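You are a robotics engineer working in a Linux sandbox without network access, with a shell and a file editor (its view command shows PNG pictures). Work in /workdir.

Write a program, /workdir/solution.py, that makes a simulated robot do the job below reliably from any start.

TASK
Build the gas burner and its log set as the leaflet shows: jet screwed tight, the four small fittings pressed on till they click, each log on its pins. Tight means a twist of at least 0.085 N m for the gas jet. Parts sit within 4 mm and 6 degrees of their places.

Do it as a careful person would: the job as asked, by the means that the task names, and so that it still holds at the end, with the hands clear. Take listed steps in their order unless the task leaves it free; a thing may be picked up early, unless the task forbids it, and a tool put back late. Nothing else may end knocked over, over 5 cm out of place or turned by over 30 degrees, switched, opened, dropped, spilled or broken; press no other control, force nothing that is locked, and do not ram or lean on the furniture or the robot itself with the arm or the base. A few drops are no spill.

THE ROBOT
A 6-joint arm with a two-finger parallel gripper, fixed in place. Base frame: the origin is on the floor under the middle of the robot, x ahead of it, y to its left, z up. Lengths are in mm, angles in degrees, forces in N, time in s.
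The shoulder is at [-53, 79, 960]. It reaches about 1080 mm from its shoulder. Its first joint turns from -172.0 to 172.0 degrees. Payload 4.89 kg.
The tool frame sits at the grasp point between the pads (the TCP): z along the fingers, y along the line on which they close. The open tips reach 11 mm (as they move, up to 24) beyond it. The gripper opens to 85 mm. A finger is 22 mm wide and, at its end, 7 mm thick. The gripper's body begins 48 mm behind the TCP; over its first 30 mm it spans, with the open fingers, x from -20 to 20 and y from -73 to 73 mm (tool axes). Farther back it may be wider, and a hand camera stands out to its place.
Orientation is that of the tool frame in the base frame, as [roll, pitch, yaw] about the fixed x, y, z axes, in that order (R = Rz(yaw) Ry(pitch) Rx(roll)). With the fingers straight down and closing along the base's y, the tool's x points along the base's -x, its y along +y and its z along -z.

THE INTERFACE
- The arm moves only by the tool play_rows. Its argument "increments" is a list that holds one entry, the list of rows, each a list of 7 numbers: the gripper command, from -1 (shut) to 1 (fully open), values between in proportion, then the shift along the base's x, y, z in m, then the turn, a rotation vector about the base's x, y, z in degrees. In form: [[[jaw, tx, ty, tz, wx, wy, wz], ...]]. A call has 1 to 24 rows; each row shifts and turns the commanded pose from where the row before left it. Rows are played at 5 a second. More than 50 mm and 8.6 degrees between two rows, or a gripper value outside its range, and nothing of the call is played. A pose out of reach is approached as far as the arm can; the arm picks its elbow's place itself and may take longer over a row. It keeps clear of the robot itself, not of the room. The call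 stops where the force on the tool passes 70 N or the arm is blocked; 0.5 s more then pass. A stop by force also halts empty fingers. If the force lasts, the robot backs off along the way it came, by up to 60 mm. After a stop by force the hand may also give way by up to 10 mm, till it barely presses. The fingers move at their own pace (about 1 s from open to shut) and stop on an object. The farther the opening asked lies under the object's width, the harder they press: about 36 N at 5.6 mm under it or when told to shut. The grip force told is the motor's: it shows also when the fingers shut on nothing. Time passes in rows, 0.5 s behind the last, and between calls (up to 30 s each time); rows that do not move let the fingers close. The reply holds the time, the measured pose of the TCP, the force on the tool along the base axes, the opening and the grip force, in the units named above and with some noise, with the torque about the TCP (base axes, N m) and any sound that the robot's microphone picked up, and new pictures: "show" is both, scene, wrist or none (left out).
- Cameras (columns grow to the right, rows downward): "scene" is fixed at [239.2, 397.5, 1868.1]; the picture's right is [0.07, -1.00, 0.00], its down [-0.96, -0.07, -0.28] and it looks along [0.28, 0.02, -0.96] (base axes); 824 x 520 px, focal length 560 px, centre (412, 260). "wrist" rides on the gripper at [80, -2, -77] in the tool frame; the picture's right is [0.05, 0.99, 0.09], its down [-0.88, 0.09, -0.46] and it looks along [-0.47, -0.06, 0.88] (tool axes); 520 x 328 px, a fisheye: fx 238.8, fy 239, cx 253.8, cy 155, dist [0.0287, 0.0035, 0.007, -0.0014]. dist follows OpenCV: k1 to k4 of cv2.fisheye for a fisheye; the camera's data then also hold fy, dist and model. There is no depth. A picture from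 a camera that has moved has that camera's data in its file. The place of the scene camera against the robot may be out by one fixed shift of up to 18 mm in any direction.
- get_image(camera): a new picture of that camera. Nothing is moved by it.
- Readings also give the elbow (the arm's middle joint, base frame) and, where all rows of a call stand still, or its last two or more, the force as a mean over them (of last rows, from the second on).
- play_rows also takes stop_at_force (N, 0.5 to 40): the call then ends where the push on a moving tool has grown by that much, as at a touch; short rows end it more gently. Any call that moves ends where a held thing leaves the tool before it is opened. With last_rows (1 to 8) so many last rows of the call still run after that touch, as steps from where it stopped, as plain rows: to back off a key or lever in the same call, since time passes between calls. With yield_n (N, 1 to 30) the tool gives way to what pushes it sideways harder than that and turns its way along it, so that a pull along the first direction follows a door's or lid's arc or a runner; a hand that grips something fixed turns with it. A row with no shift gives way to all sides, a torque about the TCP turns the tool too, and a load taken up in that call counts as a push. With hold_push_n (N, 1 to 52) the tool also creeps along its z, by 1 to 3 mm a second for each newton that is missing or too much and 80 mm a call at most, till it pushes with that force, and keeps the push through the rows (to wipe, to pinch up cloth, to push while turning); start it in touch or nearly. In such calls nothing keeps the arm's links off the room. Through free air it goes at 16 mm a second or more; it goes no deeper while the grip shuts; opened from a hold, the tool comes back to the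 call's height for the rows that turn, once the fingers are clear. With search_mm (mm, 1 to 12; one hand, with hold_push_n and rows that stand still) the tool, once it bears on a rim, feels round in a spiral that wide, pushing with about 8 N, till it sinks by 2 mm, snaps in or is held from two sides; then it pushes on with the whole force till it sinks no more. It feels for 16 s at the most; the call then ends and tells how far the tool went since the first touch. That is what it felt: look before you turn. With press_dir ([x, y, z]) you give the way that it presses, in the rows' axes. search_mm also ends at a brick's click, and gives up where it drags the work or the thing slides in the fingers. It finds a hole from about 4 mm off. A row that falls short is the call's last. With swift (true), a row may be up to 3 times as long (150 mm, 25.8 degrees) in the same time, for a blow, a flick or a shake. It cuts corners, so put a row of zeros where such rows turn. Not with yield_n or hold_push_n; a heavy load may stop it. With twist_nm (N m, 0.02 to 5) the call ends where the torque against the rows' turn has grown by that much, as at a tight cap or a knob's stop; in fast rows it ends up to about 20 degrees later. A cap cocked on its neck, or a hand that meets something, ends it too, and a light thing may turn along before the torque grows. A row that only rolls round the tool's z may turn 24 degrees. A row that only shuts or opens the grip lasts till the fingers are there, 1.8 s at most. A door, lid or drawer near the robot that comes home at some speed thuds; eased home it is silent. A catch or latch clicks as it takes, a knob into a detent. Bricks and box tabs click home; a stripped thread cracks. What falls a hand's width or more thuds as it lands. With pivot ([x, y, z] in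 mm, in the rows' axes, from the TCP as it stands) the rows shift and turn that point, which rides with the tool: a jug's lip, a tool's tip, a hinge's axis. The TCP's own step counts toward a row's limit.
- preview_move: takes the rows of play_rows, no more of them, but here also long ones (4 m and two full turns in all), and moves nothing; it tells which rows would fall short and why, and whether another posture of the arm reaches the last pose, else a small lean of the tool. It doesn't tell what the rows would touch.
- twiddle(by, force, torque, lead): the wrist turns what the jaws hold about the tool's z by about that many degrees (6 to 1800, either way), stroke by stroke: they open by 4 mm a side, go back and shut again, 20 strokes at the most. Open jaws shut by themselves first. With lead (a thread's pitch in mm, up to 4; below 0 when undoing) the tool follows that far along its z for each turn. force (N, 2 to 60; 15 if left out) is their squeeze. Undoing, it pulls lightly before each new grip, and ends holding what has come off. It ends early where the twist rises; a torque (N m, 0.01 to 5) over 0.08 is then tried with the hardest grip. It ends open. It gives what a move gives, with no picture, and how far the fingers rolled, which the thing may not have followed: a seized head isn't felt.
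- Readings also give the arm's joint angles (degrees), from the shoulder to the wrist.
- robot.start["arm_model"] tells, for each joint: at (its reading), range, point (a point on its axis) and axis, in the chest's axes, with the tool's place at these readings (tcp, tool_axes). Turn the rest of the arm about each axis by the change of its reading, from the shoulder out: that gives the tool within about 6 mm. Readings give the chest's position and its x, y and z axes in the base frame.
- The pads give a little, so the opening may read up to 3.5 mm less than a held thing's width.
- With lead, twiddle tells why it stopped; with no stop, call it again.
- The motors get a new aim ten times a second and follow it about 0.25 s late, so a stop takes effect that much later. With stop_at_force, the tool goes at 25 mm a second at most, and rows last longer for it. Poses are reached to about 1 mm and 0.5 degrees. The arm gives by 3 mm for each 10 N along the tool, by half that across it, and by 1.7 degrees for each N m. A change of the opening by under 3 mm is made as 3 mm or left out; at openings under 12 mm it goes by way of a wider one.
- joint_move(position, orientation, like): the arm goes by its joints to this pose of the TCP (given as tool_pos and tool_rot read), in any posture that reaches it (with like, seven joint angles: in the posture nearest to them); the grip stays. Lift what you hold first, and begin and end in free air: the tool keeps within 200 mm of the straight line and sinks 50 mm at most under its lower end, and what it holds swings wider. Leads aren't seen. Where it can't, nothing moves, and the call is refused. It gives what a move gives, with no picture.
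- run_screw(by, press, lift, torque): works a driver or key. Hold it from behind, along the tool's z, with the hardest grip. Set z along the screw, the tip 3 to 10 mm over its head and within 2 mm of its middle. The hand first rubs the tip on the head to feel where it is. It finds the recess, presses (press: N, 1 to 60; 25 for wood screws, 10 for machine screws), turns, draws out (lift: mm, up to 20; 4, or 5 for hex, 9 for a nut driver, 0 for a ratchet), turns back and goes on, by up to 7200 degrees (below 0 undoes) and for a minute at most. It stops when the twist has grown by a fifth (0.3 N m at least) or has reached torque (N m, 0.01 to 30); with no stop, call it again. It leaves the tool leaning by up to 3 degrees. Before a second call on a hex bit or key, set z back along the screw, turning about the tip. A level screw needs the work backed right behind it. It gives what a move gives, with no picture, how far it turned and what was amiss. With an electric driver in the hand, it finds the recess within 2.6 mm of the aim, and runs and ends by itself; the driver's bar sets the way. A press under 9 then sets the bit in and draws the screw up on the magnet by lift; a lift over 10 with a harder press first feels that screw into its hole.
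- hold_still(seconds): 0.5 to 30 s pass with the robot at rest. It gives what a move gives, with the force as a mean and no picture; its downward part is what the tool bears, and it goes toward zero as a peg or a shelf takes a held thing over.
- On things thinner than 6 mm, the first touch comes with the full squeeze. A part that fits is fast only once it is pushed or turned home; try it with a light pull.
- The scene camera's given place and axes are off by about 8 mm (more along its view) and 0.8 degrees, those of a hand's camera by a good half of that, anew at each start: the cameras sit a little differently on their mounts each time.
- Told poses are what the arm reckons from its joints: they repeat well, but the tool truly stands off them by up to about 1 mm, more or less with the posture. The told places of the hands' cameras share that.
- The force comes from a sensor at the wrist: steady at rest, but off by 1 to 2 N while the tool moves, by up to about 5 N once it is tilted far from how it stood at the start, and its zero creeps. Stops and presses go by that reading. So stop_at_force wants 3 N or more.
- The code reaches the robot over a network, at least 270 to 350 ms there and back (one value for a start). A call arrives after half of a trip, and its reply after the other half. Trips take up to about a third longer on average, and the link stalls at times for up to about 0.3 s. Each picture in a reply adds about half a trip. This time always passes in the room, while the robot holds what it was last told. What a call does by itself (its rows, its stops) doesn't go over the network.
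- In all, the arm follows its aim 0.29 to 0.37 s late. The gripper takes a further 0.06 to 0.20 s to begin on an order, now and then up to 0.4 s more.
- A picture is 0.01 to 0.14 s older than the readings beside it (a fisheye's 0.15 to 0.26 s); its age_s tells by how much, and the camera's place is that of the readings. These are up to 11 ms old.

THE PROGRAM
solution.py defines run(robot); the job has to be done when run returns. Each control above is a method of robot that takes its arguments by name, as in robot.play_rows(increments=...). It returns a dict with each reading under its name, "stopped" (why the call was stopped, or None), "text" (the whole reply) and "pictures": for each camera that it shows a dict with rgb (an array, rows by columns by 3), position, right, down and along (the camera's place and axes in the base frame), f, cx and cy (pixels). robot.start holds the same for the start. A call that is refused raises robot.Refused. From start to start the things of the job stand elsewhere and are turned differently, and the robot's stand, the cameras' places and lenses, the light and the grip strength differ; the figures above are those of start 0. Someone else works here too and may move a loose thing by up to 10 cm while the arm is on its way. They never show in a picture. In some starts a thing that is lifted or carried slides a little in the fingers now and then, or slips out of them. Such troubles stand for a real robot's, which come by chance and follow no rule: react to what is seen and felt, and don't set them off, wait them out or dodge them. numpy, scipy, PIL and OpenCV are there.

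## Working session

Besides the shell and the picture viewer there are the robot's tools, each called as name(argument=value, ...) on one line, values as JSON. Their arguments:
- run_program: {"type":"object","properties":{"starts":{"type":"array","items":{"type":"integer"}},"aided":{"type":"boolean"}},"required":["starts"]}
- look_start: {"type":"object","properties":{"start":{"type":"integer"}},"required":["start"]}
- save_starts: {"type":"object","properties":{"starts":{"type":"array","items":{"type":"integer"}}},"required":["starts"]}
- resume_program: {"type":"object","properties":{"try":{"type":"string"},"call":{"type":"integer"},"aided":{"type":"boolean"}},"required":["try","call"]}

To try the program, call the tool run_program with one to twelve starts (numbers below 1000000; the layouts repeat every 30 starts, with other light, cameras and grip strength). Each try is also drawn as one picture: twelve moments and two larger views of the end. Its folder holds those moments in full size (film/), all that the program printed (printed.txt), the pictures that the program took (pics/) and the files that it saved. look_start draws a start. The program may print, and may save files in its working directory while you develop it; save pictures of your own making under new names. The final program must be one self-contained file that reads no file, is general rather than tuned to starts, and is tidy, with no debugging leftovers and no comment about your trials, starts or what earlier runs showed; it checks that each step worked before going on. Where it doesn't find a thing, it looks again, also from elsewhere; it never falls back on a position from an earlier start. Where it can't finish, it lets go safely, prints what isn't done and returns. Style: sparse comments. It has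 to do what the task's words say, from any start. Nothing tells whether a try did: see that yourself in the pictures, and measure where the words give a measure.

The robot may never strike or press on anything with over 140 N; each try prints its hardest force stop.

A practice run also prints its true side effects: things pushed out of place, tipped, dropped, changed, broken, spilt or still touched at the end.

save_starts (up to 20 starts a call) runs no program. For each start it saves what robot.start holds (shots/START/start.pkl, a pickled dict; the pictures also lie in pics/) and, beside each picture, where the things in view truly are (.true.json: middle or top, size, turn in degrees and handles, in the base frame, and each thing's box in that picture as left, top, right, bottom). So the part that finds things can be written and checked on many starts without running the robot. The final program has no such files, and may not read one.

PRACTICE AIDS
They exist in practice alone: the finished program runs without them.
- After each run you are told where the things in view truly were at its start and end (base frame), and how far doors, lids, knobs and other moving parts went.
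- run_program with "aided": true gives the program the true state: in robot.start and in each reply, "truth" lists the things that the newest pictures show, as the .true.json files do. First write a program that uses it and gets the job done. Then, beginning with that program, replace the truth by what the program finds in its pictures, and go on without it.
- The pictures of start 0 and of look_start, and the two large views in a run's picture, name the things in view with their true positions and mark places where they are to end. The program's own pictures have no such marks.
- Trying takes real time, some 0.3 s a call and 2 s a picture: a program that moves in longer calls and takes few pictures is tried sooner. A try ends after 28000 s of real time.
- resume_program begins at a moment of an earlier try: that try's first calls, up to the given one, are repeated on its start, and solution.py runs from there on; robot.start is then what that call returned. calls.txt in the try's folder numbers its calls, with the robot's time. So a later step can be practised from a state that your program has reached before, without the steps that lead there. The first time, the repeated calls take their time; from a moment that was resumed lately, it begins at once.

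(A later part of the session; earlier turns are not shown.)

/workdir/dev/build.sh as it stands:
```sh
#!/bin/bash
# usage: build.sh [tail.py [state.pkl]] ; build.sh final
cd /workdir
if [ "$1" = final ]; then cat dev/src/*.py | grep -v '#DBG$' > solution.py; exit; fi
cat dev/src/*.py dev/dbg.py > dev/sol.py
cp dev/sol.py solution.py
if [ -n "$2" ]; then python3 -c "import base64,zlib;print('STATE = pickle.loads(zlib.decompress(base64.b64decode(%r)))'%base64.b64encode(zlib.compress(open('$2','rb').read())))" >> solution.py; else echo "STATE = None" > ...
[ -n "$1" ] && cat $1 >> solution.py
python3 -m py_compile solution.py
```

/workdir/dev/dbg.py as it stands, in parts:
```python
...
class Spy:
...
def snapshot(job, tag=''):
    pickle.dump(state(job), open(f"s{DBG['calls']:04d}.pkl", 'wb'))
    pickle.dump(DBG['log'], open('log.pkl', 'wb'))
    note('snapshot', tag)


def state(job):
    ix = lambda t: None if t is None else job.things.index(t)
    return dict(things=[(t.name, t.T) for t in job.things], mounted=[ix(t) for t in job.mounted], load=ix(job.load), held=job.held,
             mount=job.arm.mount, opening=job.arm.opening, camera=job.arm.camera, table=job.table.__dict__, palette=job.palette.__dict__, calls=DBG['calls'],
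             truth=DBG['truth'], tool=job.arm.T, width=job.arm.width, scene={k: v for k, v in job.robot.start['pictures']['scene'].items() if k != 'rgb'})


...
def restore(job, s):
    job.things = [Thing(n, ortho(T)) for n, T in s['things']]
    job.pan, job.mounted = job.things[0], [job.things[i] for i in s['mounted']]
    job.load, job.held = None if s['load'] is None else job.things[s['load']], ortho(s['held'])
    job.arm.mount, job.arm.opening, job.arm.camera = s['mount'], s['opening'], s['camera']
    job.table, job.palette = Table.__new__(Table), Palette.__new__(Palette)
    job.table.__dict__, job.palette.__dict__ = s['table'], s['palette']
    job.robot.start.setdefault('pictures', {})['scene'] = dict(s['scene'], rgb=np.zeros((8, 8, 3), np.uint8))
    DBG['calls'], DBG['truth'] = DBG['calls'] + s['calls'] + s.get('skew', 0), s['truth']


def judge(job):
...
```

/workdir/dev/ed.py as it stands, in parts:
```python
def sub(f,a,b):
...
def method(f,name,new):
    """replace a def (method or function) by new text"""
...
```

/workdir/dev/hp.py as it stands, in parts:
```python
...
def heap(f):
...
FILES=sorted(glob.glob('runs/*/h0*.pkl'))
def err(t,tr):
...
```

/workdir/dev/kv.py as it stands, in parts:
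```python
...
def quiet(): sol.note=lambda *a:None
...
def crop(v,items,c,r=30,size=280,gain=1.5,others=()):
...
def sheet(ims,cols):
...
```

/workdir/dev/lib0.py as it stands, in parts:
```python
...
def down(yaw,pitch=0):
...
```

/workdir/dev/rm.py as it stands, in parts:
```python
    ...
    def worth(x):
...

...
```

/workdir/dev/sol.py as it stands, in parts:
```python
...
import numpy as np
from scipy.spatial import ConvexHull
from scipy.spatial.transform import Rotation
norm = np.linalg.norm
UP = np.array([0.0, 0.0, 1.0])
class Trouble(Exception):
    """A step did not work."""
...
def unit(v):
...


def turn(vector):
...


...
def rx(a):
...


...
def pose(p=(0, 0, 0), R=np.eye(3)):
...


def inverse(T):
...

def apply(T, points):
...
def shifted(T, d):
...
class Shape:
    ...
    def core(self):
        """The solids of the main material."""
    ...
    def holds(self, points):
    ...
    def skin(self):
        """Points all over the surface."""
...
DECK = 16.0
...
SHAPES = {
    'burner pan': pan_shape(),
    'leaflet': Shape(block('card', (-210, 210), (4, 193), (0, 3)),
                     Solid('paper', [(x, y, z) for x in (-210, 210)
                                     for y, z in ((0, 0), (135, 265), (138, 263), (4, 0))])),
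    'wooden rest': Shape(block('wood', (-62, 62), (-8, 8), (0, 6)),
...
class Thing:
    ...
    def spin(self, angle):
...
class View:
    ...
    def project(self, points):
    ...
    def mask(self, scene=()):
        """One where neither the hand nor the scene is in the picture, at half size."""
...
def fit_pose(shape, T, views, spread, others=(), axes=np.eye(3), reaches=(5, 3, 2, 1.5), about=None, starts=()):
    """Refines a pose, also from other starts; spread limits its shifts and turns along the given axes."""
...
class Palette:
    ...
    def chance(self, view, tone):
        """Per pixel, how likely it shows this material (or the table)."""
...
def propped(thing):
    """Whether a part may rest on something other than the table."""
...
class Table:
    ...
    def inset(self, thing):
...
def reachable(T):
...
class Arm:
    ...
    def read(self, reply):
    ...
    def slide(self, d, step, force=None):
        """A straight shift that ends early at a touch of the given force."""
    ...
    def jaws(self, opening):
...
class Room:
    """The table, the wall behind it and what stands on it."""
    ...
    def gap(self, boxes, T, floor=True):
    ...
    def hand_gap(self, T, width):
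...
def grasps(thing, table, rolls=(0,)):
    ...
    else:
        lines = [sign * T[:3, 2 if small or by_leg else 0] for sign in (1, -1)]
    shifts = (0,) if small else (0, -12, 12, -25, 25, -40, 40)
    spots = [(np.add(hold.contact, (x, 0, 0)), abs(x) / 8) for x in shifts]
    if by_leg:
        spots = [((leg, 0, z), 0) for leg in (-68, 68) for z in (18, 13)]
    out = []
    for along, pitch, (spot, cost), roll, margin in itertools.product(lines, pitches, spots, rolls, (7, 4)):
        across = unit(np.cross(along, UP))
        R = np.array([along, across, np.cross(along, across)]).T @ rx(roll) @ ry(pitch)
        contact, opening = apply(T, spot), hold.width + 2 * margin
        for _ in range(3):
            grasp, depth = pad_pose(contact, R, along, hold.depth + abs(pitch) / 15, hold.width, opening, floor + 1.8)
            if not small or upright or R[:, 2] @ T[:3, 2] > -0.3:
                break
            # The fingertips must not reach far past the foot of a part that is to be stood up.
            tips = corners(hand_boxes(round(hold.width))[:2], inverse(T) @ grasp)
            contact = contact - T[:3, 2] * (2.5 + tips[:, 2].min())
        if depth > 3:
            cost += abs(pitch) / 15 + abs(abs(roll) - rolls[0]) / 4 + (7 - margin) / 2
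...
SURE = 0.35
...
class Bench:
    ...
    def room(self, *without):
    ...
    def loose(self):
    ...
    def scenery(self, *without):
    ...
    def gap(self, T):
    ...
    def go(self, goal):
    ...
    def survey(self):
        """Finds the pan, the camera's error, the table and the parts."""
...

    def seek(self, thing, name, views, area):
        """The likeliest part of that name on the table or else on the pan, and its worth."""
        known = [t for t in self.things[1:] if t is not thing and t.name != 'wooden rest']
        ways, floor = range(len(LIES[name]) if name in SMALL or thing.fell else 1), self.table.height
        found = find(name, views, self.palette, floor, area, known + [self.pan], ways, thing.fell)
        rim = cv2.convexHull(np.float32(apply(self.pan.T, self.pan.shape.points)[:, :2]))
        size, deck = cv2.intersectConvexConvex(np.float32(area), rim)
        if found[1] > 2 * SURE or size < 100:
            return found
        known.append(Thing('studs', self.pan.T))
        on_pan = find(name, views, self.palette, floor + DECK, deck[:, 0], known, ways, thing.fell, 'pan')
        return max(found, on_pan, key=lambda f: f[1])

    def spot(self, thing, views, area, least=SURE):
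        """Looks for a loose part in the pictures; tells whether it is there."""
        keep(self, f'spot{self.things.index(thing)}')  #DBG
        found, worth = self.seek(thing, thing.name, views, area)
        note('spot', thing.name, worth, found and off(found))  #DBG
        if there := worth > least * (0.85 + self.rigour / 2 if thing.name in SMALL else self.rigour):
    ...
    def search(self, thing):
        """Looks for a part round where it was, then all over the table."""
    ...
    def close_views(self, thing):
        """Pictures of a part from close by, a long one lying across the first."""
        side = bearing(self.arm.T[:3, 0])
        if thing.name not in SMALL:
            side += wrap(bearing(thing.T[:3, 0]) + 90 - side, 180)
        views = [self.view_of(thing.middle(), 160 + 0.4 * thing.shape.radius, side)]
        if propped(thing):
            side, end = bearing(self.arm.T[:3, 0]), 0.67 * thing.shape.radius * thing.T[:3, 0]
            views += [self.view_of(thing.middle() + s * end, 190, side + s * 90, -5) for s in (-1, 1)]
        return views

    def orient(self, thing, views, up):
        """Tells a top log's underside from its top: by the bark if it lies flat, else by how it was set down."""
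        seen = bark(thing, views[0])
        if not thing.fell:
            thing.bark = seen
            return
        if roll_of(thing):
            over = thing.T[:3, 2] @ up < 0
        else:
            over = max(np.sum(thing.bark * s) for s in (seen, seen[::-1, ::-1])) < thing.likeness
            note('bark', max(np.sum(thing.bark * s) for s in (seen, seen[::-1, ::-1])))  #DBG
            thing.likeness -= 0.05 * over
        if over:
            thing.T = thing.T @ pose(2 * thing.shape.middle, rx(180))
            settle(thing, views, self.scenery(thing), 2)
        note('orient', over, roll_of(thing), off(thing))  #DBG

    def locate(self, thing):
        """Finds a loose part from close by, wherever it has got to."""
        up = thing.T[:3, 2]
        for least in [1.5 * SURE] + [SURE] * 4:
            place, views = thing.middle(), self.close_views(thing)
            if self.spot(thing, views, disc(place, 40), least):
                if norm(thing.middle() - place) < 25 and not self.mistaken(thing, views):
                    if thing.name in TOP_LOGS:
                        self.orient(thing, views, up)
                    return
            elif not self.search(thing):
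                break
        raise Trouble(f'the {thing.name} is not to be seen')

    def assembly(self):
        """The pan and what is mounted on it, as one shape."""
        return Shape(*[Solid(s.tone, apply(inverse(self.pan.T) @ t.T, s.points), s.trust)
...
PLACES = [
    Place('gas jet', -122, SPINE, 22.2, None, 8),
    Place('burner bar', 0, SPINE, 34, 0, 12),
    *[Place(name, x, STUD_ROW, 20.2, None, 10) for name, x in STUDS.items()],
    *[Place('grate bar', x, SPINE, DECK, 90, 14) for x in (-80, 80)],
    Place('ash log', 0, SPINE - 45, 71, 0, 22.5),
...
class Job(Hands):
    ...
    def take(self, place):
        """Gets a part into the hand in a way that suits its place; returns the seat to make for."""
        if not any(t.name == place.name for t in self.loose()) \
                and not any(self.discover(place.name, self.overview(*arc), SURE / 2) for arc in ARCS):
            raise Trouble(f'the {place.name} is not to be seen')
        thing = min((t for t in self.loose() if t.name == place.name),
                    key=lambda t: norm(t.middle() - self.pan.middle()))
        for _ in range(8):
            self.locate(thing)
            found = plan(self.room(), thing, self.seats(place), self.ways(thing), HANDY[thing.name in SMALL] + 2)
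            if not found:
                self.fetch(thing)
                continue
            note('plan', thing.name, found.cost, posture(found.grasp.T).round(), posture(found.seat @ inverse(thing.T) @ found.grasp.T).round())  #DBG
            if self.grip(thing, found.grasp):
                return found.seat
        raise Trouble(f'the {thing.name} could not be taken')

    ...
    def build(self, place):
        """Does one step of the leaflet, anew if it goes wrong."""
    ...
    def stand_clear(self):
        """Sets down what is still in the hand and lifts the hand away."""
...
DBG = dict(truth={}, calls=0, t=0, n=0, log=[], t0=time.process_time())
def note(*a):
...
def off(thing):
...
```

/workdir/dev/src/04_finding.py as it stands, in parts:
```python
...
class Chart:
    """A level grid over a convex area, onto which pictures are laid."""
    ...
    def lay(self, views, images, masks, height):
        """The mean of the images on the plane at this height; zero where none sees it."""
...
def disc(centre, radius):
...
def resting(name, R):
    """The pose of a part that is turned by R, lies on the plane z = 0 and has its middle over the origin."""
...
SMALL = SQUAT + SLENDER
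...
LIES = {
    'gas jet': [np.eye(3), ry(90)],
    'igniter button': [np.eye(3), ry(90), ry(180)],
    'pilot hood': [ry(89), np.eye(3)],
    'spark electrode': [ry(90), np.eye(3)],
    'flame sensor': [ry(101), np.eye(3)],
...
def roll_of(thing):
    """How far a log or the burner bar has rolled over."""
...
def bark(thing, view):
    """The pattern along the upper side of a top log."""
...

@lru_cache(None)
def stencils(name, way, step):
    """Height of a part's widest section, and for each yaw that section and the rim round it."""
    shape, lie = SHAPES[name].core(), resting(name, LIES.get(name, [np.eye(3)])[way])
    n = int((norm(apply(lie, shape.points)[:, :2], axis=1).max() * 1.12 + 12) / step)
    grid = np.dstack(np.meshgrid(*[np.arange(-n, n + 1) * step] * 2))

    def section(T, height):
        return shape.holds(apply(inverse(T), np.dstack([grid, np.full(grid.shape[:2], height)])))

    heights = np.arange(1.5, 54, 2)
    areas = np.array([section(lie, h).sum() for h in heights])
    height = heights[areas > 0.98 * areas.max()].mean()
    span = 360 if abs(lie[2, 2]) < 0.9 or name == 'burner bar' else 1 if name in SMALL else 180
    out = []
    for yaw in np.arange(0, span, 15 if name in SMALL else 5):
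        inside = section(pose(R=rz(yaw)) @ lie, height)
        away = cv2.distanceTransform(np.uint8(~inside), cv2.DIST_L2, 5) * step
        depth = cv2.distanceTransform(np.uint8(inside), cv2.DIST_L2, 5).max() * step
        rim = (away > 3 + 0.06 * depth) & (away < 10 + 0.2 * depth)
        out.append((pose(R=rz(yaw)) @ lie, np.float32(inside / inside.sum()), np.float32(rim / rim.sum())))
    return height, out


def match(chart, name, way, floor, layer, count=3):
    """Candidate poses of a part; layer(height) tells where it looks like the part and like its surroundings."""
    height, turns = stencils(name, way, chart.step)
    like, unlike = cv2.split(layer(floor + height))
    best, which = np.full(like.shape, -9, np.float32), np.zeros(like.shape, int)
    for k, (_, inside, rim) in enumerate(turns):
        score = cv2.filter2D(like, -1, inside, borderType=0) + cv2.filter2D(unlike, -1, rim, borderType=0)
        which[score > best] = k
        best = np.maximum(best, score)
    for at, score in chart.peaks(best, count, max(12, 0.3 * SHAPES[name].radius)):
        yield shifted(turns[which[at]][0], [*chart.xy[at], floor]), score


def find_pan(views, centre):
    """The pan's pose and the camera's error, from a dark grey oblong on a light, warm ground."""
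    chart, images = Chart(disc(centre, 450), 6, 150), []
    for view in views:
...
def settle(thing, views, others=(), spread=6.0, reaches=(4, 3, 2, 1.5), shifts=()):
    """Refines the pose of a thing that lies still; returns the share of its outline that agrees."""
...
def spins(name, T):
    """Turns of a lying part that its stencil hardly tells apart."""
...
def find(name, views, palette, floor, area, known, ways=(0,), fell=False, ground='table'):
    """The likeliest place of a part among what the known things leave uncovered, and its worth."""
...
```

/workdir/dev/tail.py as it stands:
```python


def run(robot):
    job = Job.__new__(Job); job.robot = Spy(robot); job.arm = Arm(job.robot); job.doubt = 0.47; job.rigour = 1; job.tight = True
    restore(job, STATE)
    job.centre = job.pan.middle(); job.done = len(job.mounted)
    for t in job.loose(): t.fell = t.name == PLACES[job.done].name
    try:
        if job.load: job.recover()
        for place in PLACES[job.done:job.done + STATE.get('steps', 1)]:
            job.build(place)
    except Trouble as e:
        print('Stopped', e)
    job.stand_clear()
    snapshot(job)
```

```bash
cd /workdir && cat > dev/t_h1.py <<'E'
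from hp import *
quiet(); ims=[]
for n in map(int,sys.argv[1:]):
    j,t,vs,st=heap(FILES[n]); v=vs[7]
    g=lambda a: cv2.cvtColor(np.uint8(np.clip(a,0,1)*255),cv2.COLOR_GRAY2BGR)
    own,pan=j.palette.chance(v,t.shape.tone),j.palette.chance(v,'pan')
    ims+=[cv2.resize(i,(390,246)) for i in (v.rgb[:,:,::-1].copy(),g(own),g(pan),g(j.palette.chance(v,'table')))]
sheet(ims,4)
E
python3 dev/t_h1.py 7 18 21 3
```

```text
(no output)
```

View /workdir/dev/v.png

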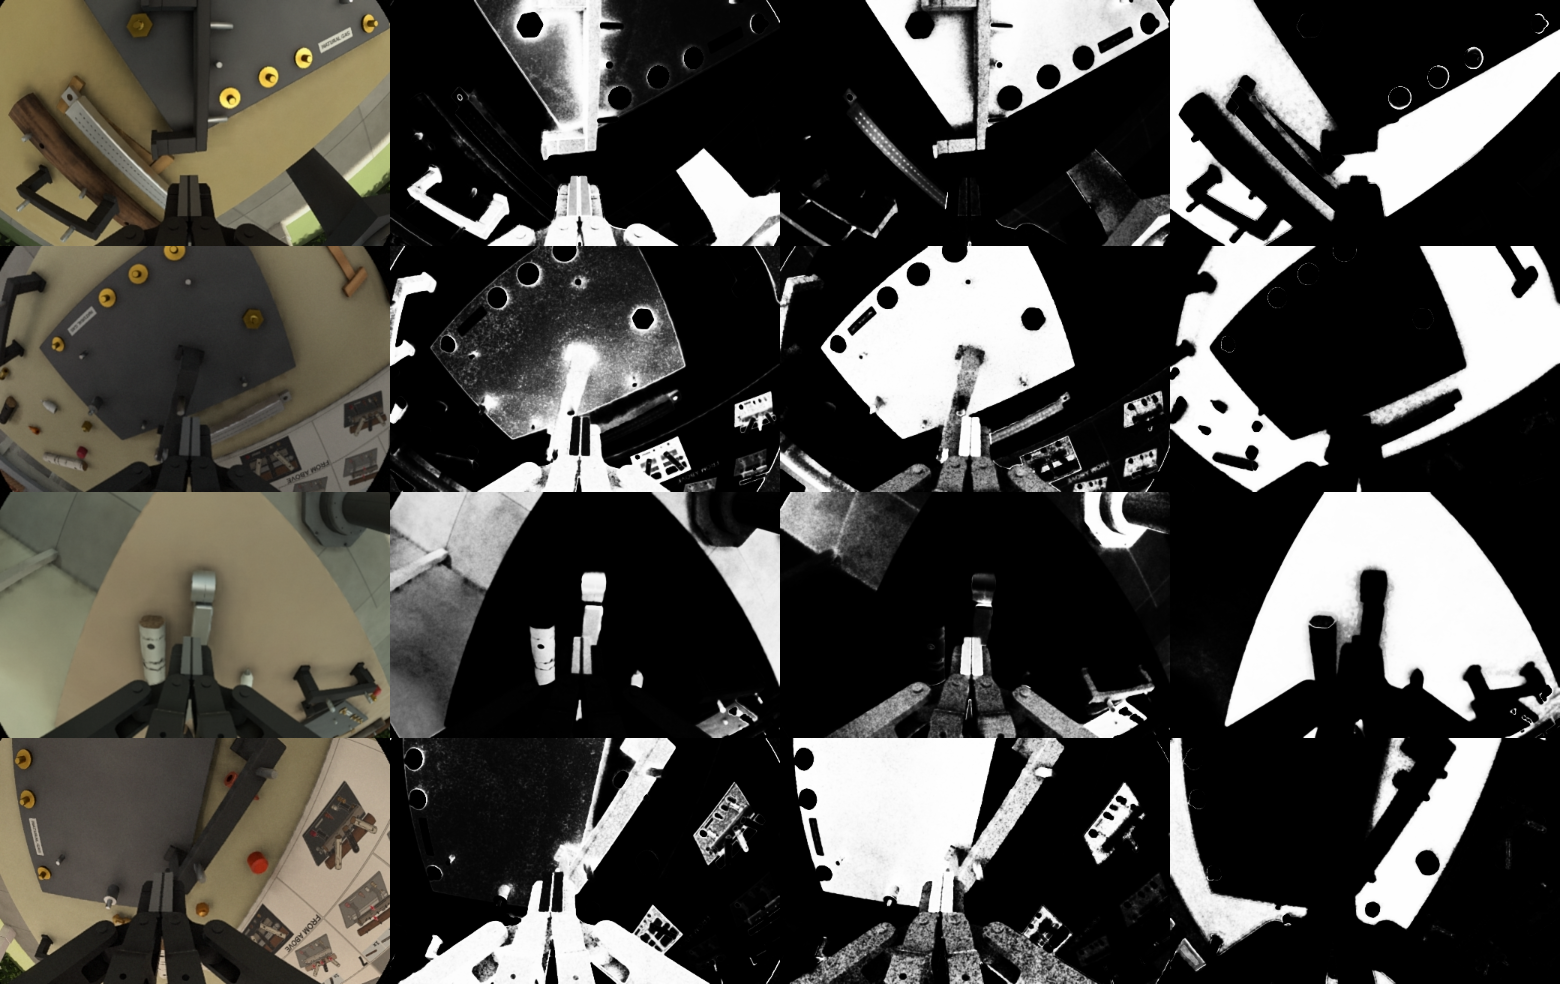

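```bash
cd /workdir && cat > dev/e5.py <<'E'
from ed import *
sub('01', 'from scipy.spatial import ConvexHull', 'from scipy.spatial import ConvexHull, KDTree')
s = open('dev/src/04_finding.py').read().rstrip('\n')
open('dev/src/04_finding.py', 'w').write(s + '''


@lru_cache(None)
def feelers(name):
    """Points within a part and as many just round it, from its middle."""
    shape = SHAPES[name].core()
    points = np.random.default_rng(0).uniform(shape.box[0] - 14, shape.box[1] + 14, (20000, 3))
    away = KDTree(shape.skin()).query(points)[0] * ~shape.holds(points)
    return np.vstack([points[away == 0][:100], points[abs(away - 10) < 4][:100]]) - SHAPES[name].middle


def tumbled(chart, name, lie, floor, volume, count=3):
    """Candidate poses of a part that is raised and tipped from a lie; volume tells where its colour is seen."""
    rng, origin, middle = np.random.default_rng(0), np.r_[chart.xy[0, 0], floor], SHAPES[name].middle
    low = apply(resting(name, lie), middle)[2]

    def axes(x):
        return Rotation.from_euler('xyz', x[..., 3:], degrees=True).as_matrix() @ lie

    def rate(x):
        cells = np.rint((x[:, :3, None] + axes(x) @ feelers(name).T) / chart.step).astype(int)
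        seen = volume.flat[np.ravel_multi_index(cells.swapaxes(0, 1)[::-1], volume.shape, 'clip')]
        unlikely = 0.02 * np.maximum(low - x[:, 2], 0) + ((x[:, 3:5] / 150) ** 2).sum(1)
        return seen.reshape(len(x), 2, -1).mean(2) @ (1, -1) - unlikely

    odds = np.float64(volume[int(low / chart.step):][:8].max(0) ** 4 * chart.within).ravel() + 1e-9
    x = rng.uniform((-15, -15, low, -28, -28, 0), (15, 15, low + 45, 28, 28, 360), (15000, 6))
    x[:, :2] += rng.choice(chart.xy.reshape(-1, 2), len(x), p=odds / odds.sum()) - origin[:2]
    score = rate(x)
    for kept, stride in zip(np.geomspace(2500, 150, 50), np.geomspace(8, 1, 50)):
        top = np.argsort(-score)[:int(kept)]
        tried = x[top] + rng.normal(0, stride, (len(top), 6))
        gain = np.maximum(rate(tried) - score[top], 0)
        x, score = np.where(gain[:, None] > 0, tried, x[top]), score[top] + gain
    for _ in range(count):
        best = x[score.argmax()]
        if score.max() > 0.2:
            yield pose(origin + best[:3], axes(best)) @ pose(-middle), score.max()
        score[norm(x[:, :3] - best[:3], axis=1) < 10] = 0


def rummage(name, views, palette, floor, area, fixed, known):
    """The likeliest pose of a large part that may have fallen across other things, and its worth."""
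    shape, others = SHAPES[name], [(t.shape, t.T) for t in fixed]
    chart, masks = Chart(area, 3.5, shape.radius), [v.mask([(t.shape, t.T) for t in known]) for v in views]
    images = [palette.chance(v, shape.tone) * (1 - palette.chance(v, 'pan') / 2) for v in views]
    volume = np.array([chart.lay(views, images, masks, floor + h)[..., 0] for h in np.arange(0, 140, chart.step)])
    best = None, 0
    for lie in LIES[name]:
        for rough, score in tumbled(chart, name, lie, floor, volume):
            for angle in spins(name, rough):
                T = rough @ pose(shape.middle, turn(angle * lie[2])) @ pose(-shape.middle)
                T, agree = fit_pose(shape, T, views, (6, 6, 6, 12, 5, 5), others, T[:3, :3], (7, 5, 3, 2, 1.5),
                                    starts=np.outer((-7, 7), np.eye(6)[0]))
                best = max(best, (Thing(name, T, True), (0.5 + score) * agree ** 2), key=lambda b: b[1])
    return best

''')
method('07', 'seek', '''
    def seek(self, thing, name, views, area):
        """The likeliest part of that name on the table, else on the pan or on other parts, and its worth."""
        known = [t for t in self.things[1:] if t is not thing and t.name != 'wooden rest']
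        ways, floor = range(len(LIES[name]) if name in SMALL or thing.fell else 1), self.table.height
        found = [find(name, views, self.palette, floor, area, known + [self.pan], ways, thing.fell)]
        if found[0][1] > 2 * SURE:
            return found[0]
        rim = cv2.convexHull(np.float32(apply(self.pan.T, self.pan.shape.points)[:, :2]))
        size, deck = cv2.intersectConvexConvex(np.float32(area), rim)
        if size > 100:
            found.append(find(name, views, self.palette, floor + DECK, deck[:, 0],
                              known + [Thing('studs', self.pan.T)], ways, thing.fell, 'pan'))
        if thing.fell and name not in SMALL:
            alike = [t for t in known if t.shape.tone == thing.shape.tone or t.name == 'leaflet']
            found.append(rummage(name, views, self.palette, floor, area, [self.pan] + self.mounted, alike))
        return max(found, key=lambda f: f[1])
''')
method('07', 'orient', '''
    def orient(self, thing, views, up):
        """Tells a top log's underside from its top: by the bark if it lies flat, else by how it was set down."""
        seen, over = bark(thing, views[0]), False
        if thing.T[2, 2] < 0.99:
            over = thing.T[:3, 2] @ up < 0
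        elif thing.fell and thing.bark is not None:
            over = max(np.sum(thing.bark * s) for s in (seen, seen[::-1, ::-1])) < thing.likeness
            note('bark', max(np.sum(thing.bark * s) for s in (seen, seen[::-1, ::-1])))  #DBG
            thing.likeness -= 0.05 * over
        else:
            thing.bark = seen
        if over:
            thing.T = thing.T @ pose(2 * thing.shape.middle, rx(180))
            settle(thing, views, self.scenery(thing), 2)
        note('orient', over, roll_of(thing), off(thing))  #DBG

    def review(self, thing, views):
        """Looks where the parts next to a fallen one have been knocked to."""
        for other in self.loose():
            if other is not thing and Room(self.table, [other]).gap(thing.shape.boxes, thing.T, False) < Room.FAR:
                self.spot(other, views, disc(other.middle(), 60))
''')
sub('07', '''                        self.orient(thing, views, up)
                    return
            elif not self.search(thing):
                break
''', '''                        self.orient(thing, views, up)
                    if thing.fell and thing.name not in SMALL:
                        self.review(thing, views)
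                    return
            elif not self.search(thing):
                break
        thing.fell = True
''')
sub('09', "key=lambda t: norm(t.middle() - self.pan.middle()))", "key=lambda t: (not t.fell, norm(t.middle() - self.pan.middle())))")
sub('06', '''        across = unit(np.cross(along, UP))
''', '''        across = unit(np.cross(along, UP))
        if thing.name == 'grate bar':
            across = max([*T.T[:3, :3], *-T.T[:3, :3]], key=across.dot)
''')
E
PYTHONPATH=dev python3 dev/e5.py && dev/build.sh && export OMP_NUM_THREADS=1 && cat > dev/t_h0.py <<'E'
from hp import *
quiet(); ims=[]
sel=[int(a) for a in sys.argv[1:]] or range(len(FILES))
for n in sel:
    f=FILES[n]; j,t,vs,st=heap(f); tr=st['true']
    o=f"{n} {f[14:23]} {t.name[:5]} tilt {tr['tilt']}"
    for V,c,r in ((vs[3:6],t.middle(),200),(vs[6:],np.array(tr['centre']),40)):
        fd,w=j.seek(t,t.name,V,disc(c,r)); o+=f" | {w:.2f} {err(fd,tr)}"
    if fd:
        t.T=fd.T
        e=lambda k:min([norm(k.middle()-s['centre']) for s in st['seen'] if s['name']==k.name] or [-1])
        before={k:(e(k),k.T) for k in j.loose() if k is not t and Room(j.table,[k]).gap(t.shape.boxes,t.T,False)<30}
        j.review(t,vs[6:])
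        o+=' ||'+''.join(f" {k.name[:4]} {b[0]:.0f}>{'-' if k.T is b[1] else round(e(k))}" for k,b in before.items())
    print(o,flush=True)
    im=crop(vs[6],[(fd.shape,fd.T)] if fd else [],vs[6].project(np.array(tr['centre'])),130,250,1.2); cv2.putText(im,str(n),(5,20),0,0.7,(0,255,0),2); ims.append(im)
sheet(ims,6)
E
(python3 dev/t_h0.py $(seq 0 12) > dev/a.out & python3 dev/t_h0.py $(seq 13 25) > dev/b.out; wait); cat dev/a.out dev/b.out
```

```text
0 486/h0045 grate tilt 98 | 0.76 d1 t3 | 0.57 d0 t0 || birc 8>0
1 486/h0087 grate tilt 98 | 0.60 d2 t3 | 0.57 d0 t-0 || oak  1>1 burn 2>1
2 486/h0128 oak l tilt 0 | 0.91 d1 t0 | 0.82 d1 t0 || char 10>1 igni 22>0
3 472/h0047 grate tilt 7 | 0.66 d0 t-1 | 0.67 d0 t-0 || flam 1>1
4 472/h0086 grate tilt 112 | 0.79 d1 t2 | 0.75 d1 t1 || birc 3>1
5 472/h0128 charr tilt 0 | 0.97 d0 t1 | 0.72 d0 t0 || burn 1>2
6 473/h0045 grate tilt 14 | 0.83 d1 t0 | 0.73 d1 t0 || oak  1>1 burn 1>1
7 473/h0082 grate tilt 98 | 0.66 d235 t-84 | 0.09 d5 t1 || burn 1>1
8 473/h0123 charr tilt 39 | 1.04 d4 t90 | 0.91 d1 t90 || oak  1>1 burn 1>4
9 473/h0167 birch tilt 180 | 1.54 d1 t-179 | 1.48 d1 t-179 ||
10 474/h0044 grate tilt 98 | 0.78 d5 t4 | 0.59 d1 t1 || igni 3>- flam 36>1 spar 2>0 gas  25>1
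11 474/h0085 grate tilt 0 | 0.91 d1 t0 | 0.80 d1 t0 || birc 2>1
12 475/h0046 grate tilt 98 | 0.75 d2 t3 | 0.53 d1 t0 || grat 1>1 birc 1>1
13 475/h0088 charr tilt 0 | 0.77 d1 t1 | 0.73 d1 t1 ||
14 476/h0045 grate tilt 31 | 0.71 d2 t-0 | 0.81 d3 t0 || grat 2>1
15 476/h0083 charr tilt 180 | 1.24 d2 t-179 | 1.19 d2 t-177 || gas  7>1
16 477/h0044 grate tilt 10 | 0.71 d1 t0 | 0.68 d1 t1 || grat 1>1 char 1>1
17 477/h0090 oak l tilt 128 | 0.69 d2 t-3 | 0.77 d1 t-1 || grat 3>- grat 1>1 birc 1>1 flam 38>1
18 478/h0047 grate tilt 0 | 0.24 d1 t0 | 0.29 d1 t0 || burn 1>0
19 478/h0088 grate tilt 0 | 0.79 d1 t0 | 0.71 d1 t0 || char 21>1
20 479/h0049 grate tilt 98 | 0.95 d1 t3 | 0.73 d2 t0 || grat 1>1
21 479/h0135 burne tilt 90 | 0.41 d17 t-84 | 0.50 d13 t89 || birc 2>2
22 479/h0182 oak l tilt 4 | 0.54 d2 t-0 | 0.21 d25 t-2 || ash  2>2
23 480/h0046 grate tilt 90 | 0.64 d4 t4 | 0.67 d1 t0 || grat 1>1 birc 1>0
24 481/h0044 grate tilt 107 | 0.81 d1 t3 | 0.65 d1 t0 || grat 1>1 pilo 8>1 spar 763>-
25 481/h0084 grate tilt 0 | 0.94 d1 t0 | 0.83 d1 t0 || oak  3>1 burn 1>1
```

```bash
cd /workdir && cat > dev/e6.py <<'E'
from ed import *
method('07', 'orient', '''
    def orient(self, thing, views, up):
        """Tells a top log's underside from its top: by the bark if it lies flat, else by how it was set down."""
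        def flip():
            thing.T = thing.T @ pose(2 * thing.shape.middle, rx(180))
            settle(thing, views, self.scenery(thing), 2)

        if thing.T[:3, 2] @ (up if abs(thing.T[2, 2]) < 0.9 else UP) < 0:
            flip()
        seen = bark(thing, views[0])
        if thing.T[2, 2] > 0.9 and (thing.bark is None or not thing.fell):
            thing.bark = seen
        elif thing.T[2, 2] > 0.97 and max(np.sum(thing.bark * s) for s in (seen, seen[::-1, ::-1])) < thing.likeness:
            note('bark', max(np.sum(thing.bark * s) for s in (seen, seen[::-1, ::-1])))  #DBG
            thing.likeness -= 0.05
            flip()
        note('orient', roll_of(thing), off(thing))  #DBG
''')
sub('07', '''        if propped(thing):
            side, end''', '''        if propped(thing):
            if thing.fell and self.room().hand_gap(self.arm.T, 85) > 15:
                self.arm.jaws(85)
            side, end''')
sub('dev/dbg.py', "things=[(t.name, t.T) for t in job.things], ", "things=[(t.name, t.T) for t in job.things], extra=[(t.fell, t.bark) for t in job.things], ")
sub('dev/dbg.py', "    job.pan, job.mounted = job.things[0]", "    for t, e in zip(job.things, s.get('extra', [])): t.fell, t.bark = e\n    job.pan, job.mounted = job.things[0]")
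E
PYTHONPATH=dev python3 dev/e6.py && cat > dev/ex9.py <<'E'


class Drop(Job):
    def mount(self, place):
        if self.done not in self.which:
            return super().mount(place)
        self.which.remove(self.done)
        arm, rng = self.arm, self.rng
        self.take(place)
        thing, r = self.load, self.room()
        near = sorted([t for t in self.loose() if t is not thing and t.name not in SMALL], key=lambda t: norm(t.middle() - thing.middle()))[:2]
        for _ in range(400):
            target = near[rng.integers(len(near))] if near and rng.random() < 0.9 else self.pan
            skin = apply(target.T, target.shape.skin())
            p = skin[rng.integers(len(skin))]
            q = apply(inverse(target.T), p)
            if target is self.pan and abs(q[0]) < 152 and abs(q[1]) < 105: continue
            there = Thing(thing.name, thing.T)
            there.spin(rng.uniform(-50, 50))
            c = p + there.T[:3, 0] * rng.uniform(-0.9, 0.9) * thing.shape.radius + there.T[:3, 1] * rng.uniform(-1, 1) * (25 if thing.name == 'grate bar' else 10)
            T = shifted(there.T, (c - there.middle()) * (1, 1, 0) + UP * max(rng.uniform(50, 90), skin[:, 2].max() - self.table.height + 8))
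            if thing.name == 'grate bar': T = T @ pose(R=rx(rng.uniform(-22, 22)))
            tool = T @ inverse(self.held)
            if reachable(tool) and r.gap(thing.shape.boxes, T) > 8 and r.hand_gap(tool, 60) > 10 and self.table.inset(Thing(thing.name, T)) > 70: break
        else:
            tool = arm.T
        self.go(tool)
        arm.holding = 0
        arm.jaws(arm.width + 14)
        arm.slide(25 * UP, 10); arm.jaws(0)
        snapshot(self)
        self.limit = DBG['calls'] + 420
        raise Trouble(f'DROPPED on {target.name}')

    limit = 1e9

    def search(self, thing):
        if thing.fell and DBG['calls'] > self.limit: raise KeyError('enough')
        return super().search(thing)


def run(robot):
    job = Drop(Spy(robot))
    job.rng = np.random.default_rng(int(robot.start['pictures']['scene']['rgb'].sum()))
    job.which = {6, 7, *job.rng.choice([1, 8, 9, 10, 11], 2, replace=False)}
    import builtins; say = builtins.print
    globals()['print'] = lambda *a, **k: say(*a, **k) if k else None
    try:
        job.survey()
        snapshot(job)
        for place in PLACES:
            job.build(place)
    except (Trouble, KeyError) as trouble:
        say(f'Stopped: {trouble}')
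    job.stand_clear()
    judge(job)
    snapshot(job)
E
dev/build.sh dev/ex9.py
```

```text
(no output)
```

run_program(starts=[482,484,485,487,488,489,490,491], aided=true)

```text
start 482: the program ran to its end; ended at 2070 s after 813 calls; force stops 0; side effects: none; picture: runs/078_start482/film.png
truly, at the start (base frame, mm): burner bar middle [621.0, -212.0, 745.0], turned -49.0 degrees; grate bar middle [278.0, -549.0, 770.0], turned -114.0 degrees; grate bar middle [167.0, -612.0, 770.0], turned -167.0 degrees; oak log middle [894.0, -83.0, 755.0], turned -26.0 degrees; ash log middle [738.0, -119.0, 755.0], turned 136.0 degrees; birch log middle [106.0, -766.0, 743.0], turned -167.0 degrees; charred log middle [472.0, -781.0, 743.0], turned -139.0 degrees; birch log middle [331.0, -725.0, 743.0], turned -135.0 degrees; gas jet middle [55.0, -673.0, 740.0], turned 7.0 degrees; pilot hood middle [279.0, -381.0, 739.0], turned 104.0 degrees; spark electrode middle [400.0, -631.0, 739.0], turned -2.0 degrees; flame sensor middle [285.0, -486.0, 738.0], turned 137.0 degrees; igniter button middle [495.0, -630.0, 741.0], turned -89.0 degrees; wooden rest middle [661.0, -229.0, 735.0], turned -152.0 degrees; burner pan middle [506.0, -397.0, 756.0], turned -133.0 degrees
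truly, at the end (base frame, mm): burner bar middle [522.0, -407.0, 776.0], turned -133.0 degrees; grate bar middle [573.0, -350.0, 786.0], turned 47.0 degrees; grate bar middle [465.0, -468.0, 786.0], turned 47.0 degrees; oak log middle [552.0, -440.0, 827.0], turned -132.0 degrees; ash log middle [486.0, -379.0, 827.0], turned 47.0 degrees; birch log middle [466.0, -468.0, 849.0], turned 113.0 degrees; charred log middle [520.0, -410.0, 849.0], turned 137.0 degrees; birch log middle [572.0, -352.0, 849.0], turned 162.0 degrees; pilot hood middle [500.0, -276.0, 769.0], turned 62.0 degrees; spark electrode middle [470.0, -309.0, 771.0], turned -170.0 degrees; flame sensor middle [439.0, -342.0, 773.0], turned 167.0 degrees; igniter button middle [368.0, -420.0, 761.0], turned -71.0 degrees; burner pan middle [506.0, -397.0, 756.0], turned -132.0 degrees; wooden rest middle [660.0, -229.0, 735.0], turned -152.0 degrees; leaflet middle [767.0, -570.0, 863.0], turned -123.0 degrees

start 484: the program ran to its end; ended at 2553 s after 884 calls; force stops 0; side effects: grate on the floor; picture: runs/078_start484/film.png
truly, at the start (base frame, mm): burner bar middle [254.0, 711.0, 748.0], turned 64.0 degrees; grate bar middle [676.0, 516.0, 772.0], turned -44.0 degrees; grate bar middle [650.0, 369.0, 772.0], turned -34.0 degrees; oak log middle [165.0, 747.0, 758.0], turned 59.0 degrees; ash log middle [-33.0, 827.0, 758.0], turned 174.0 degrees; birch log middle [820.0, 342.0, 745.0], turned -57.0 degrees; charred log middle [814.0, 648.0, 745.0], turned -135.0 degrees; birch log middle [644.0, 716.0, 745.0], turned 145.0 degrees; gas jet middle [402.0, 471.0, 743.0], turned 125.0 degrees; pilot hood middle [686.0, 279.0, 742.0], turned -31.0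 degrees; spark electrode middle [751.0, 471.0, 742.0], turned 71.0 degrees; flame sensor middle [443.0, 777.0, 740.0], turned 38.0 degrees; igniter button middle [468.0, 386.0, 744.0], turned -63.0 degrees; burner pan middle [432.0, 622.0, 758.0], turned -30.0 degrees
truly, at the end (base frame, mm): burner bar middle [438.0, 638.0, 779.0], turned -30.0 degrees; grate bar middle [371.0, 678.0, 788.0], turned -30.0 degrees; grate bar middle [314.0, -69.0, 5.0], turned -74.0 degrees; oak log middle [165.0, 747.0, 758.0], turned 59.0 degrees; ash log middle [-33.0, 827.0, 758.0], turned 174.0 degrees; birch log middle [820.0, 342.0, 745.0], turned -57.0 degrees; charred log middle [814.0, 648.0, 745.0], turned -135.0 degrees; birch log middle [644.0, 716.0, 745.0], turned 145.0 degrees; pilot hood middle [315.0, 590.0, 771.0], turned -33.0 degrees; spark electrode middle [354.0, 567.0, 773.0], turned -76.0 degrees; flame sensor middle [392.0, 545.0, 775.0], turned -45.0 degrees; igniter button middle [483.0, 492.0, 764.0], turned 162.0 degrees; burner pan middle [432.0, 622.0, 758.0], turned -30.0 degrees; wooden rest middle [245.0, 727.0, 737.0], turned -30.0 degrees
Stopped: 'enough'

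start 485: the program ran to its end; ended at 1722 s after 576 calls; force stops 0; side effects: none; picture: runs/078_start485/film.png
truly, at the start (base frame, mm): burner bar middle [681.0, 19.0, 759.0], turned 146.0 degrees; grate bar middle [328.0, -330.0, 785.0], turned -114.0 degrees; grate bar middle [300.0, -400.0, 785.0], turned -124.0 degrees; oak log middle [783.0, 66.0, 771.0], turned -51.0 degrees; ash log middle [762.0, 196.0, 771.0], turned -38.0 degrees; birch log middle [357.0, -261.0, 758.0], turned -47.0 degrees; charred log middle [292.0, -538.0, 758.0], turned -74.0 degrees; birch log middle [457.0, -414.0, 758.0], turned 73.0 degrees; gas jet middle [183.0, -446.0, 756.0], turned 139.0 degrees; pilot hood middle [575.0, -569.0, 755.0], turned -44.0 degrees; spark electrode middle [446.0, -82.0, 755.0], turned -58.0 degrees; flame sensor middle [373.0, -476.0, 753.0], turned -141.0 degrees; igniter button middle [603.0, -410.0, 757.0], turned 127.0 degrees; burner pan middle [576.0, -167.0, 771.0], turned -126.0 degrees; wooden rest middle [708.0, 32.0, 750.0], turned -139.0 degrees
truly, at the end (base frame, mm): burner bar middle [592.0, -175.0, 791.0], turned -126.0 degrees; grate bar middle [637.0, -113.0, 801.0], turned -126.0 degrees; grate bar middle [542.0, -242.0, 801.0], turned -126.0 degrees; oak log middle [783.0, 66.0, 771.0], turned -51.0 degrees; ash log middle [731.0, -57.0, 762.0], turned -32.0 degrees; birch log middle [365.0, -253.0, 758.0], turned -35.0 degrees; charred log middle [292.0, -538.0, 758.0], turned -74.0 degrees; birch log middle [404.0, -391.0, 758.0], turned 72.0 degrees; pilot hood middle [556.0, -47.0, 784.0], turned 99.0 degrees; spark electrode middle [529.0, -83.0, 786.0], turned -124.0 degrees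; leaflet middle [913.0, -320.0, 879.0], turned -131.0 degrees; wooden rest middle [710.0, 44.0, 750.0], turned -131.0 degrees; burner pan middle [575.0, -167.0, 771.0], turned -126.0 degrees
Stopped: the ash log could not be mounted

start 487: the program ran to its end; ended at 4258 s after 1499 calls; force stops 0; side effects: none; picture: runs/078_start487/film.png
truly, at the start (base frame, mm): burner bar middle [143.0, 701.0, 758.0], turned 56.0 degrees; grate bar middle [50.0, 926.0, 782.0], turned 159.0 degrees; grate bar middle [547.0, 395.0, 782.0], turned -25.0 degrees; oak log middle [58.0, 765.0, 768.0], turned 63.0 degrees; ash log middle [371.0, 397.0, 768.0], turned -39.0 degrees; birch log middle [810.0, 532.0, 755.0], turned 122.0 degrees; charred log middle [619.0, 299.0, 755.0], turned 32.0 degrees; birch log middle [694.0, 433.0, 755.0], turned 48.0 degrees; gas jet middle [497.0, 758.0, 753.0], turned -125.0 degrees; pilot hood middle [605.0, 514.0, 752.0], turned -140.0 degrees; spark electrode middle [722.0, 273.0, 752.0], turned -31.0 degrees; flame sensor middle [609.0, 367.0, 750.0], turned -85.0 degrees; igniter button middle [585.0, 633.0, 754.0], turned 140.0 degrees
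truly, at the end (base frame, mm): burner bar middle [397.0, 627.0, 788.0], turned -43.0 degrees; grate bar middle [50.0, 926.0, 782.0], turned 159.0 degrees; grate bar middle [754.0, 393.0, 768.0], turned 168.0 degrees; oak log middle [-38.0, 757.0, 768.0], turned 150.0 degrees; ash log middle [371.0, 397.0, 768.0], turned -39.0 degrees; birch log middle [810.0, 532.0, 755.0], turned 122.0 degrees; charred log middle [613.0, 297.0, 755.0], turned 33.0 degrees; birch log middle [695.0, 432.0, 755.0], turned 48.0 degrees; gas jet middle [310.0, 708.0, 775.0], turned -163.0 degrees; pilot hood middle [267.0, 607.0, 781.0], turned 148.0 degrees; spark electrode middle [299.0, 576.0, 783.0], turned -29.0 degrees; flame sensor middle [332.0, 546.0, 785.0], turned -58.0 degrees; igniter button middle [409.0, 474.0, 774.0], turned 81.0 degrees; wooden rest middle [135.0, 681.0, 747.0], turned -42.0 degrees
Stopped: the grate bar could not be mounted

start 488: the program ran to its end; ended at 1975 s after 801 calls; force stops 0; side effects: none; picture: runs/078_start488/film.png
truly, at the start (base frame, mm): burner bar middle [147.0, 673.0, 754.0], turned 67.0 degrees; grate bar middle [526.0, 389.0, 777.0], turned -44.0 degrees; grate bar middle [638.0, 177.0, 777.0], turned 67.0 degrees; oak log middle [165.0, 870.0, 763.0], turned 49.0 degrees; ash log middle [26.0, 947.0, 763.0], turned -123.0 degrees; birch log middle [683.0, 288.0, 750.0], turned -69.0 degrees; charred log middle [642.0, 462.0, 750.0], turned -40.0 degrees; birch log middle [738.0, 539.0, 750.0], turned -179.0 degrees; gas jet middle [475.0, 470.0, 748.0], turned -128.0 degrees; pilot hood middle [383.0, 368.0, 747.0], turned 169.0 degrees; spark electrode middle [527.0, 628.0, 747.0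], turned -169.0 degrees; flame sensor middle [549.0, 310.0, 746.0], turned 150.0 degrees; igniter button middle [419.0, 778.0, 749.0], turned -123.0 degrees; burner pan middle [341.0, 594.0, 763.0], turned -38.0 degrees; wooden rest middle [151.0, 703.0, 742.0], turned -39.0 degrees
truly, at the end (base frame, mm): burner bar middle [350.0, 609.0, 784.0], turned -37.0 degrees; grate bar middle [289.0, 657.0, 793.0], turned 143.0 degrees; grate bar middle [416.0, 559.0, 793.0], turned -37.0 degrees; oak log middle [379.0, 644.0, 835.0], turned 142.0 degrees; ash log middle [325.0, 573.0, 835.0], turned -37.0 degrees; birch log middle [415.0, 560.0, 856.0], turned 28.0 degrees; charred log middle [352.0, 608.0, 856.0], turned 53.0 degrees; birch log middle [289.0, 656.0, 856.0], turned 78.0 degrees; pilot hood middle [221.0, 577.0, 777.0], turned -170.0 degrees; spark electrode middle [257.0, 550.0, 779.0], turned -68.0 degrees; flame sensor middle [293.0, 522.0, 781.0], turned -53.0 degrees; igniter button middle [376.0, 458.0, 769.0], turned -178.0 degrees; burner pan middle [341.0, 594.0, 763.0], turned -38.0 degrees; wooden rest middle [151.0, 703.0, 742.0], turned -39.0 degrees; leaflet middle [529.0, 889.0, 871.0], turned -36.0 degrees

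start 489: the program ran to its end; ended at 2076 s after 411 calls; force stops 0; side effects: none; picture: runs/078_start489/film.png
truly, at the start (base frame, mm): burner bar middle [634.0, -267.0, 763.0], turned 128.0 degrees; grate bar middle [250.0, -287.0, 787.0], turned 138.0 degrees; grate bar middle [192.0, -524.0, 787.0], turned -76.0 degrees; oak log middle [879.0, -64.0, 773.0], turned -66.0 degrees; ash log middle [676.0, -134.0, 773.0], turned -22.0 degrees; birch log middle [63.0, -568.0, 760.0], turned -35.0 degrees; charred log middle [444.0, -772.0, 760.0], turned 126.0 degrees; birch log middle [244.0, -737.0, 760.0], turned -30.0 degrees; gas jet middle [232.0, -406.0, 758.0], turned -159.0 degrees; pilot hood middle [168.0, -481.0, 757.0], turned -151.0 degrees; spark electrode middle [290.0, -619.0, 757.0], turned -32.0 degrees; flame sensor middle [119.0, -647.0, 755.0], turned 147.0 degrees; igniter button middle [396.0, -584.0, 759.0], turned -145.0 degrees; burner pan middle [445.0, -361.0, 773.0], turned -139.0 degrees; wooden rest middle [617.0, -228.0, 752.0], turned -132.0 degrees; leaflet middle [735.0, -578.0, 881.0], turned -142.0 degrees
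truly, at the end (base frame, mm): burner bar middle [780.0, -299.0, 762.0], turned 62.0 degrees; grate bar middle [250.0, -287.0, 787.0], turned 138.0 degrees; grate bar middle [192.0, -524.0, 787.0], turned -76.0 degrees; oak log middle [879.0, -64.0, 773.0], turned -66.0 degrees; ash log middle [676.0, -134.0, 773.0], turned -22.0 degrees; birch log middle [63.0, -568.0, 760.0], turned -35.0 degrees; charred log middle [444.0, -772.0, 760.0], turned 126.0 degrees; birch log middle [244.0, -737.0, 760.0], turned -30.0 degrees; gas jet middle [549.0, -295.0, 780.0], turned -140.0 degrees; pilot hood middle [168.0, -481.0, 757.0], turned -151.0 degrees; spark electrode middle [290.0, -619.0, 757.0], turned -32.0 degrees; flame sensor middle [119.0, -647.0, 755.0], turned 147.0 degrees; igniter button middle [396.0, -584.0, 759.0], turned -145.0 degrees; leaflet middle [735.0, -578.0, 881.0], turned -142.0 degrees; burner pan middle [445.0, -361.0, 773.0], turned -139.0 degrees
Stopped: the burner bar could not be mounted

start 490: the program ran to its end; ended at 1989 s after 745 calls; force stops 0; side effects: none; picture: runs/078_start490/film.png
truly, at the start (base frame, mm): burner bar middle [370.0, 830.0, 757.0], turned 59.0 degrees; grate bar middle [623.0, 268.0, 780.0], turned 55.0 degrees; grate bar middle [632.0, 412.0, 780.0], turned -27.0 degrees; oak log middle [276.0, 836.0, 766.0], turned -114.0 degrees; ash log middle [142.0, 882.0, 766.0], turned -155.0 degrees; birch log middle [801.0, 264.0, 753.0], turned -115.0 degrees; charred log middle [746.0, 512.0, 753.0], turned 121.0 degrees; birch log middle [903.0, 524.0, 753.0], turned -53.0 degrees; gas jet middle [730.0, 700.0, 751.0], turned -30.0 degrees; pilot hood middle [628.0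, 693.0, 750.0], turned -23.0 degrees; spark electrode middle [504.0, 371.0, 750.0], turned -83.0 degrees; flame sensor middle [350.0, 502.0, 749.0], turned -158.0 degrees; igniter button middle [454.0, 405.0, 752.0], turned -121.0 degrees; burner pan middle [495.0, 619.0, 766.0], turned -53.0 degrees; wooden rest middle [358.0, 819.0, 745.0], turned -24.0 degrees
truly, at the end (base frame, mm): burner bar middle [508.0, 632.0, 787.0], turned -53.0 degrees; grate bar middle [557.0, 565.0, 796.0], turned 127.0 degrees; grate bar middle [461.0, 693.0, 796.0], turned 127.0 degrees; oak log middle [545.0, 656.0, 838.0], turned -53.0 degrees; ash log middle [473.0, 602.0, 838.0], turned -53.0 degrees; birch log middle [556.0, 566.0, 859.0], turned 12.0 degrees; charred log middle [509.0, 629.0, 859.0], turned 37.0 degrees; birch log middle [462.0, 693.0, 859.0], turned -118.0 degrees; pilot hood middle [374.0, 635.0, 780.0], turned -57.0 degrees; spark electrode middle [401.0, 599.0, 782.0], turned -53.0 degrees; flame sensor middle [428.0, 563.0, 784.0], turned -76.0 degrees; igniter button middle [491.0, 479.0, 772.0], turned 111.0 degrees; burner pan middle [495.0, 619.0, 766.0], turned -53.0 degrees; wooden rest middle [358.0, 819.0, 745.0], turned -24.0 degrees; leaflet middle [756.0, 847.0, 874.0], turned -35.0 degrees

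start 491: the program ran to its end; ended at 2941 s after 881 calls; force stops 0; side effects: none; picture: runs/078_start491/film.png
truly, at the start (base frame, mm): burner bar middle [566.0, 397.0, 746.0], turned 29.0 degrees; grate bar middle [700.0, -93.0, 770.0], turned -60.0 degrees; grate bar middle [672.0, -183.0, 770.0], turned -53.0 degrees; oak log middle [598.0, 635.0, 756.0], turned -149.0 degrees; ash log middle [562.0, 505.0, 756.0], turned 28.0 degrees; birch log middle [998.0, -45.0, 743.0], turned -104.0 degrees; charred log middle [679.0, -309.0, 743.0], turned -44.0 degrees; birch log middle [849.0, -181.0, 743.0], turned -50.0 degrees; gas jet middle [795.0, 16.0, 741.0], turned 29.0 degrees; pilot hood middle [969.0, 118.0, 740.0], turned 106.0 degrees; spark electrode middle [678.0, -15.0, 740.0], turned 82.0 degrees; flame sensor middle [848.0, 105.0, 738.0], turned -37.0 degrees; igniter button middle [829.0, -9.0, 742.0], turned 117.0 degrees; burner pan middle [648.0, 192.0, 756.0], turned -127.0 degrees; wooden rest middle [597.0, 413.0, 735.0], turned -60.0 degrees
truly, at the end (base frame, mm): burner bar middle [664.0, 185.0, 776.0], turned -127.0 degrees; grate bar middle [711.0, 246.0, 786.0], turned 53.0 degrees; grate bar middle [615.0, 118.0, 786.0], turned 53.0 degrees; oak log middle [698.0, 155.0, 828.0], turned 53.0 degrees; ash log middle [627.0, 209.0, 828.0], turned 53.0 degrees; birch log middle [615.0, 118.0, 849.0], turned 118.0 degrees; charred log middle [663.0, 182.0, 849.0], turned -37.0 degrees; birch log middle [711.0, 245.0, 849.0], turned 168.0 degrees; pilot hood middle [631.0, 312.0, 769.0], turned 109.0 degrees; spark electrode middle [604.0, 276.0, 771.0], turned 142.0 degrees; flame sensor middle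 [576.0, 241.0, 773.0], turned 112.0 degrees; igniter button middle [513.0, 157.0, 762.0], turned 49.0 degrees; burner pan middle [649.0, 192.0, 756.0], turned -127.0 degrees; wooden rest middle [597.0, 413.0, 735.0], turned -60.0 degrees; leaflet middle [940.0, 392.0, 864.0], turned -72.0 degrees
```

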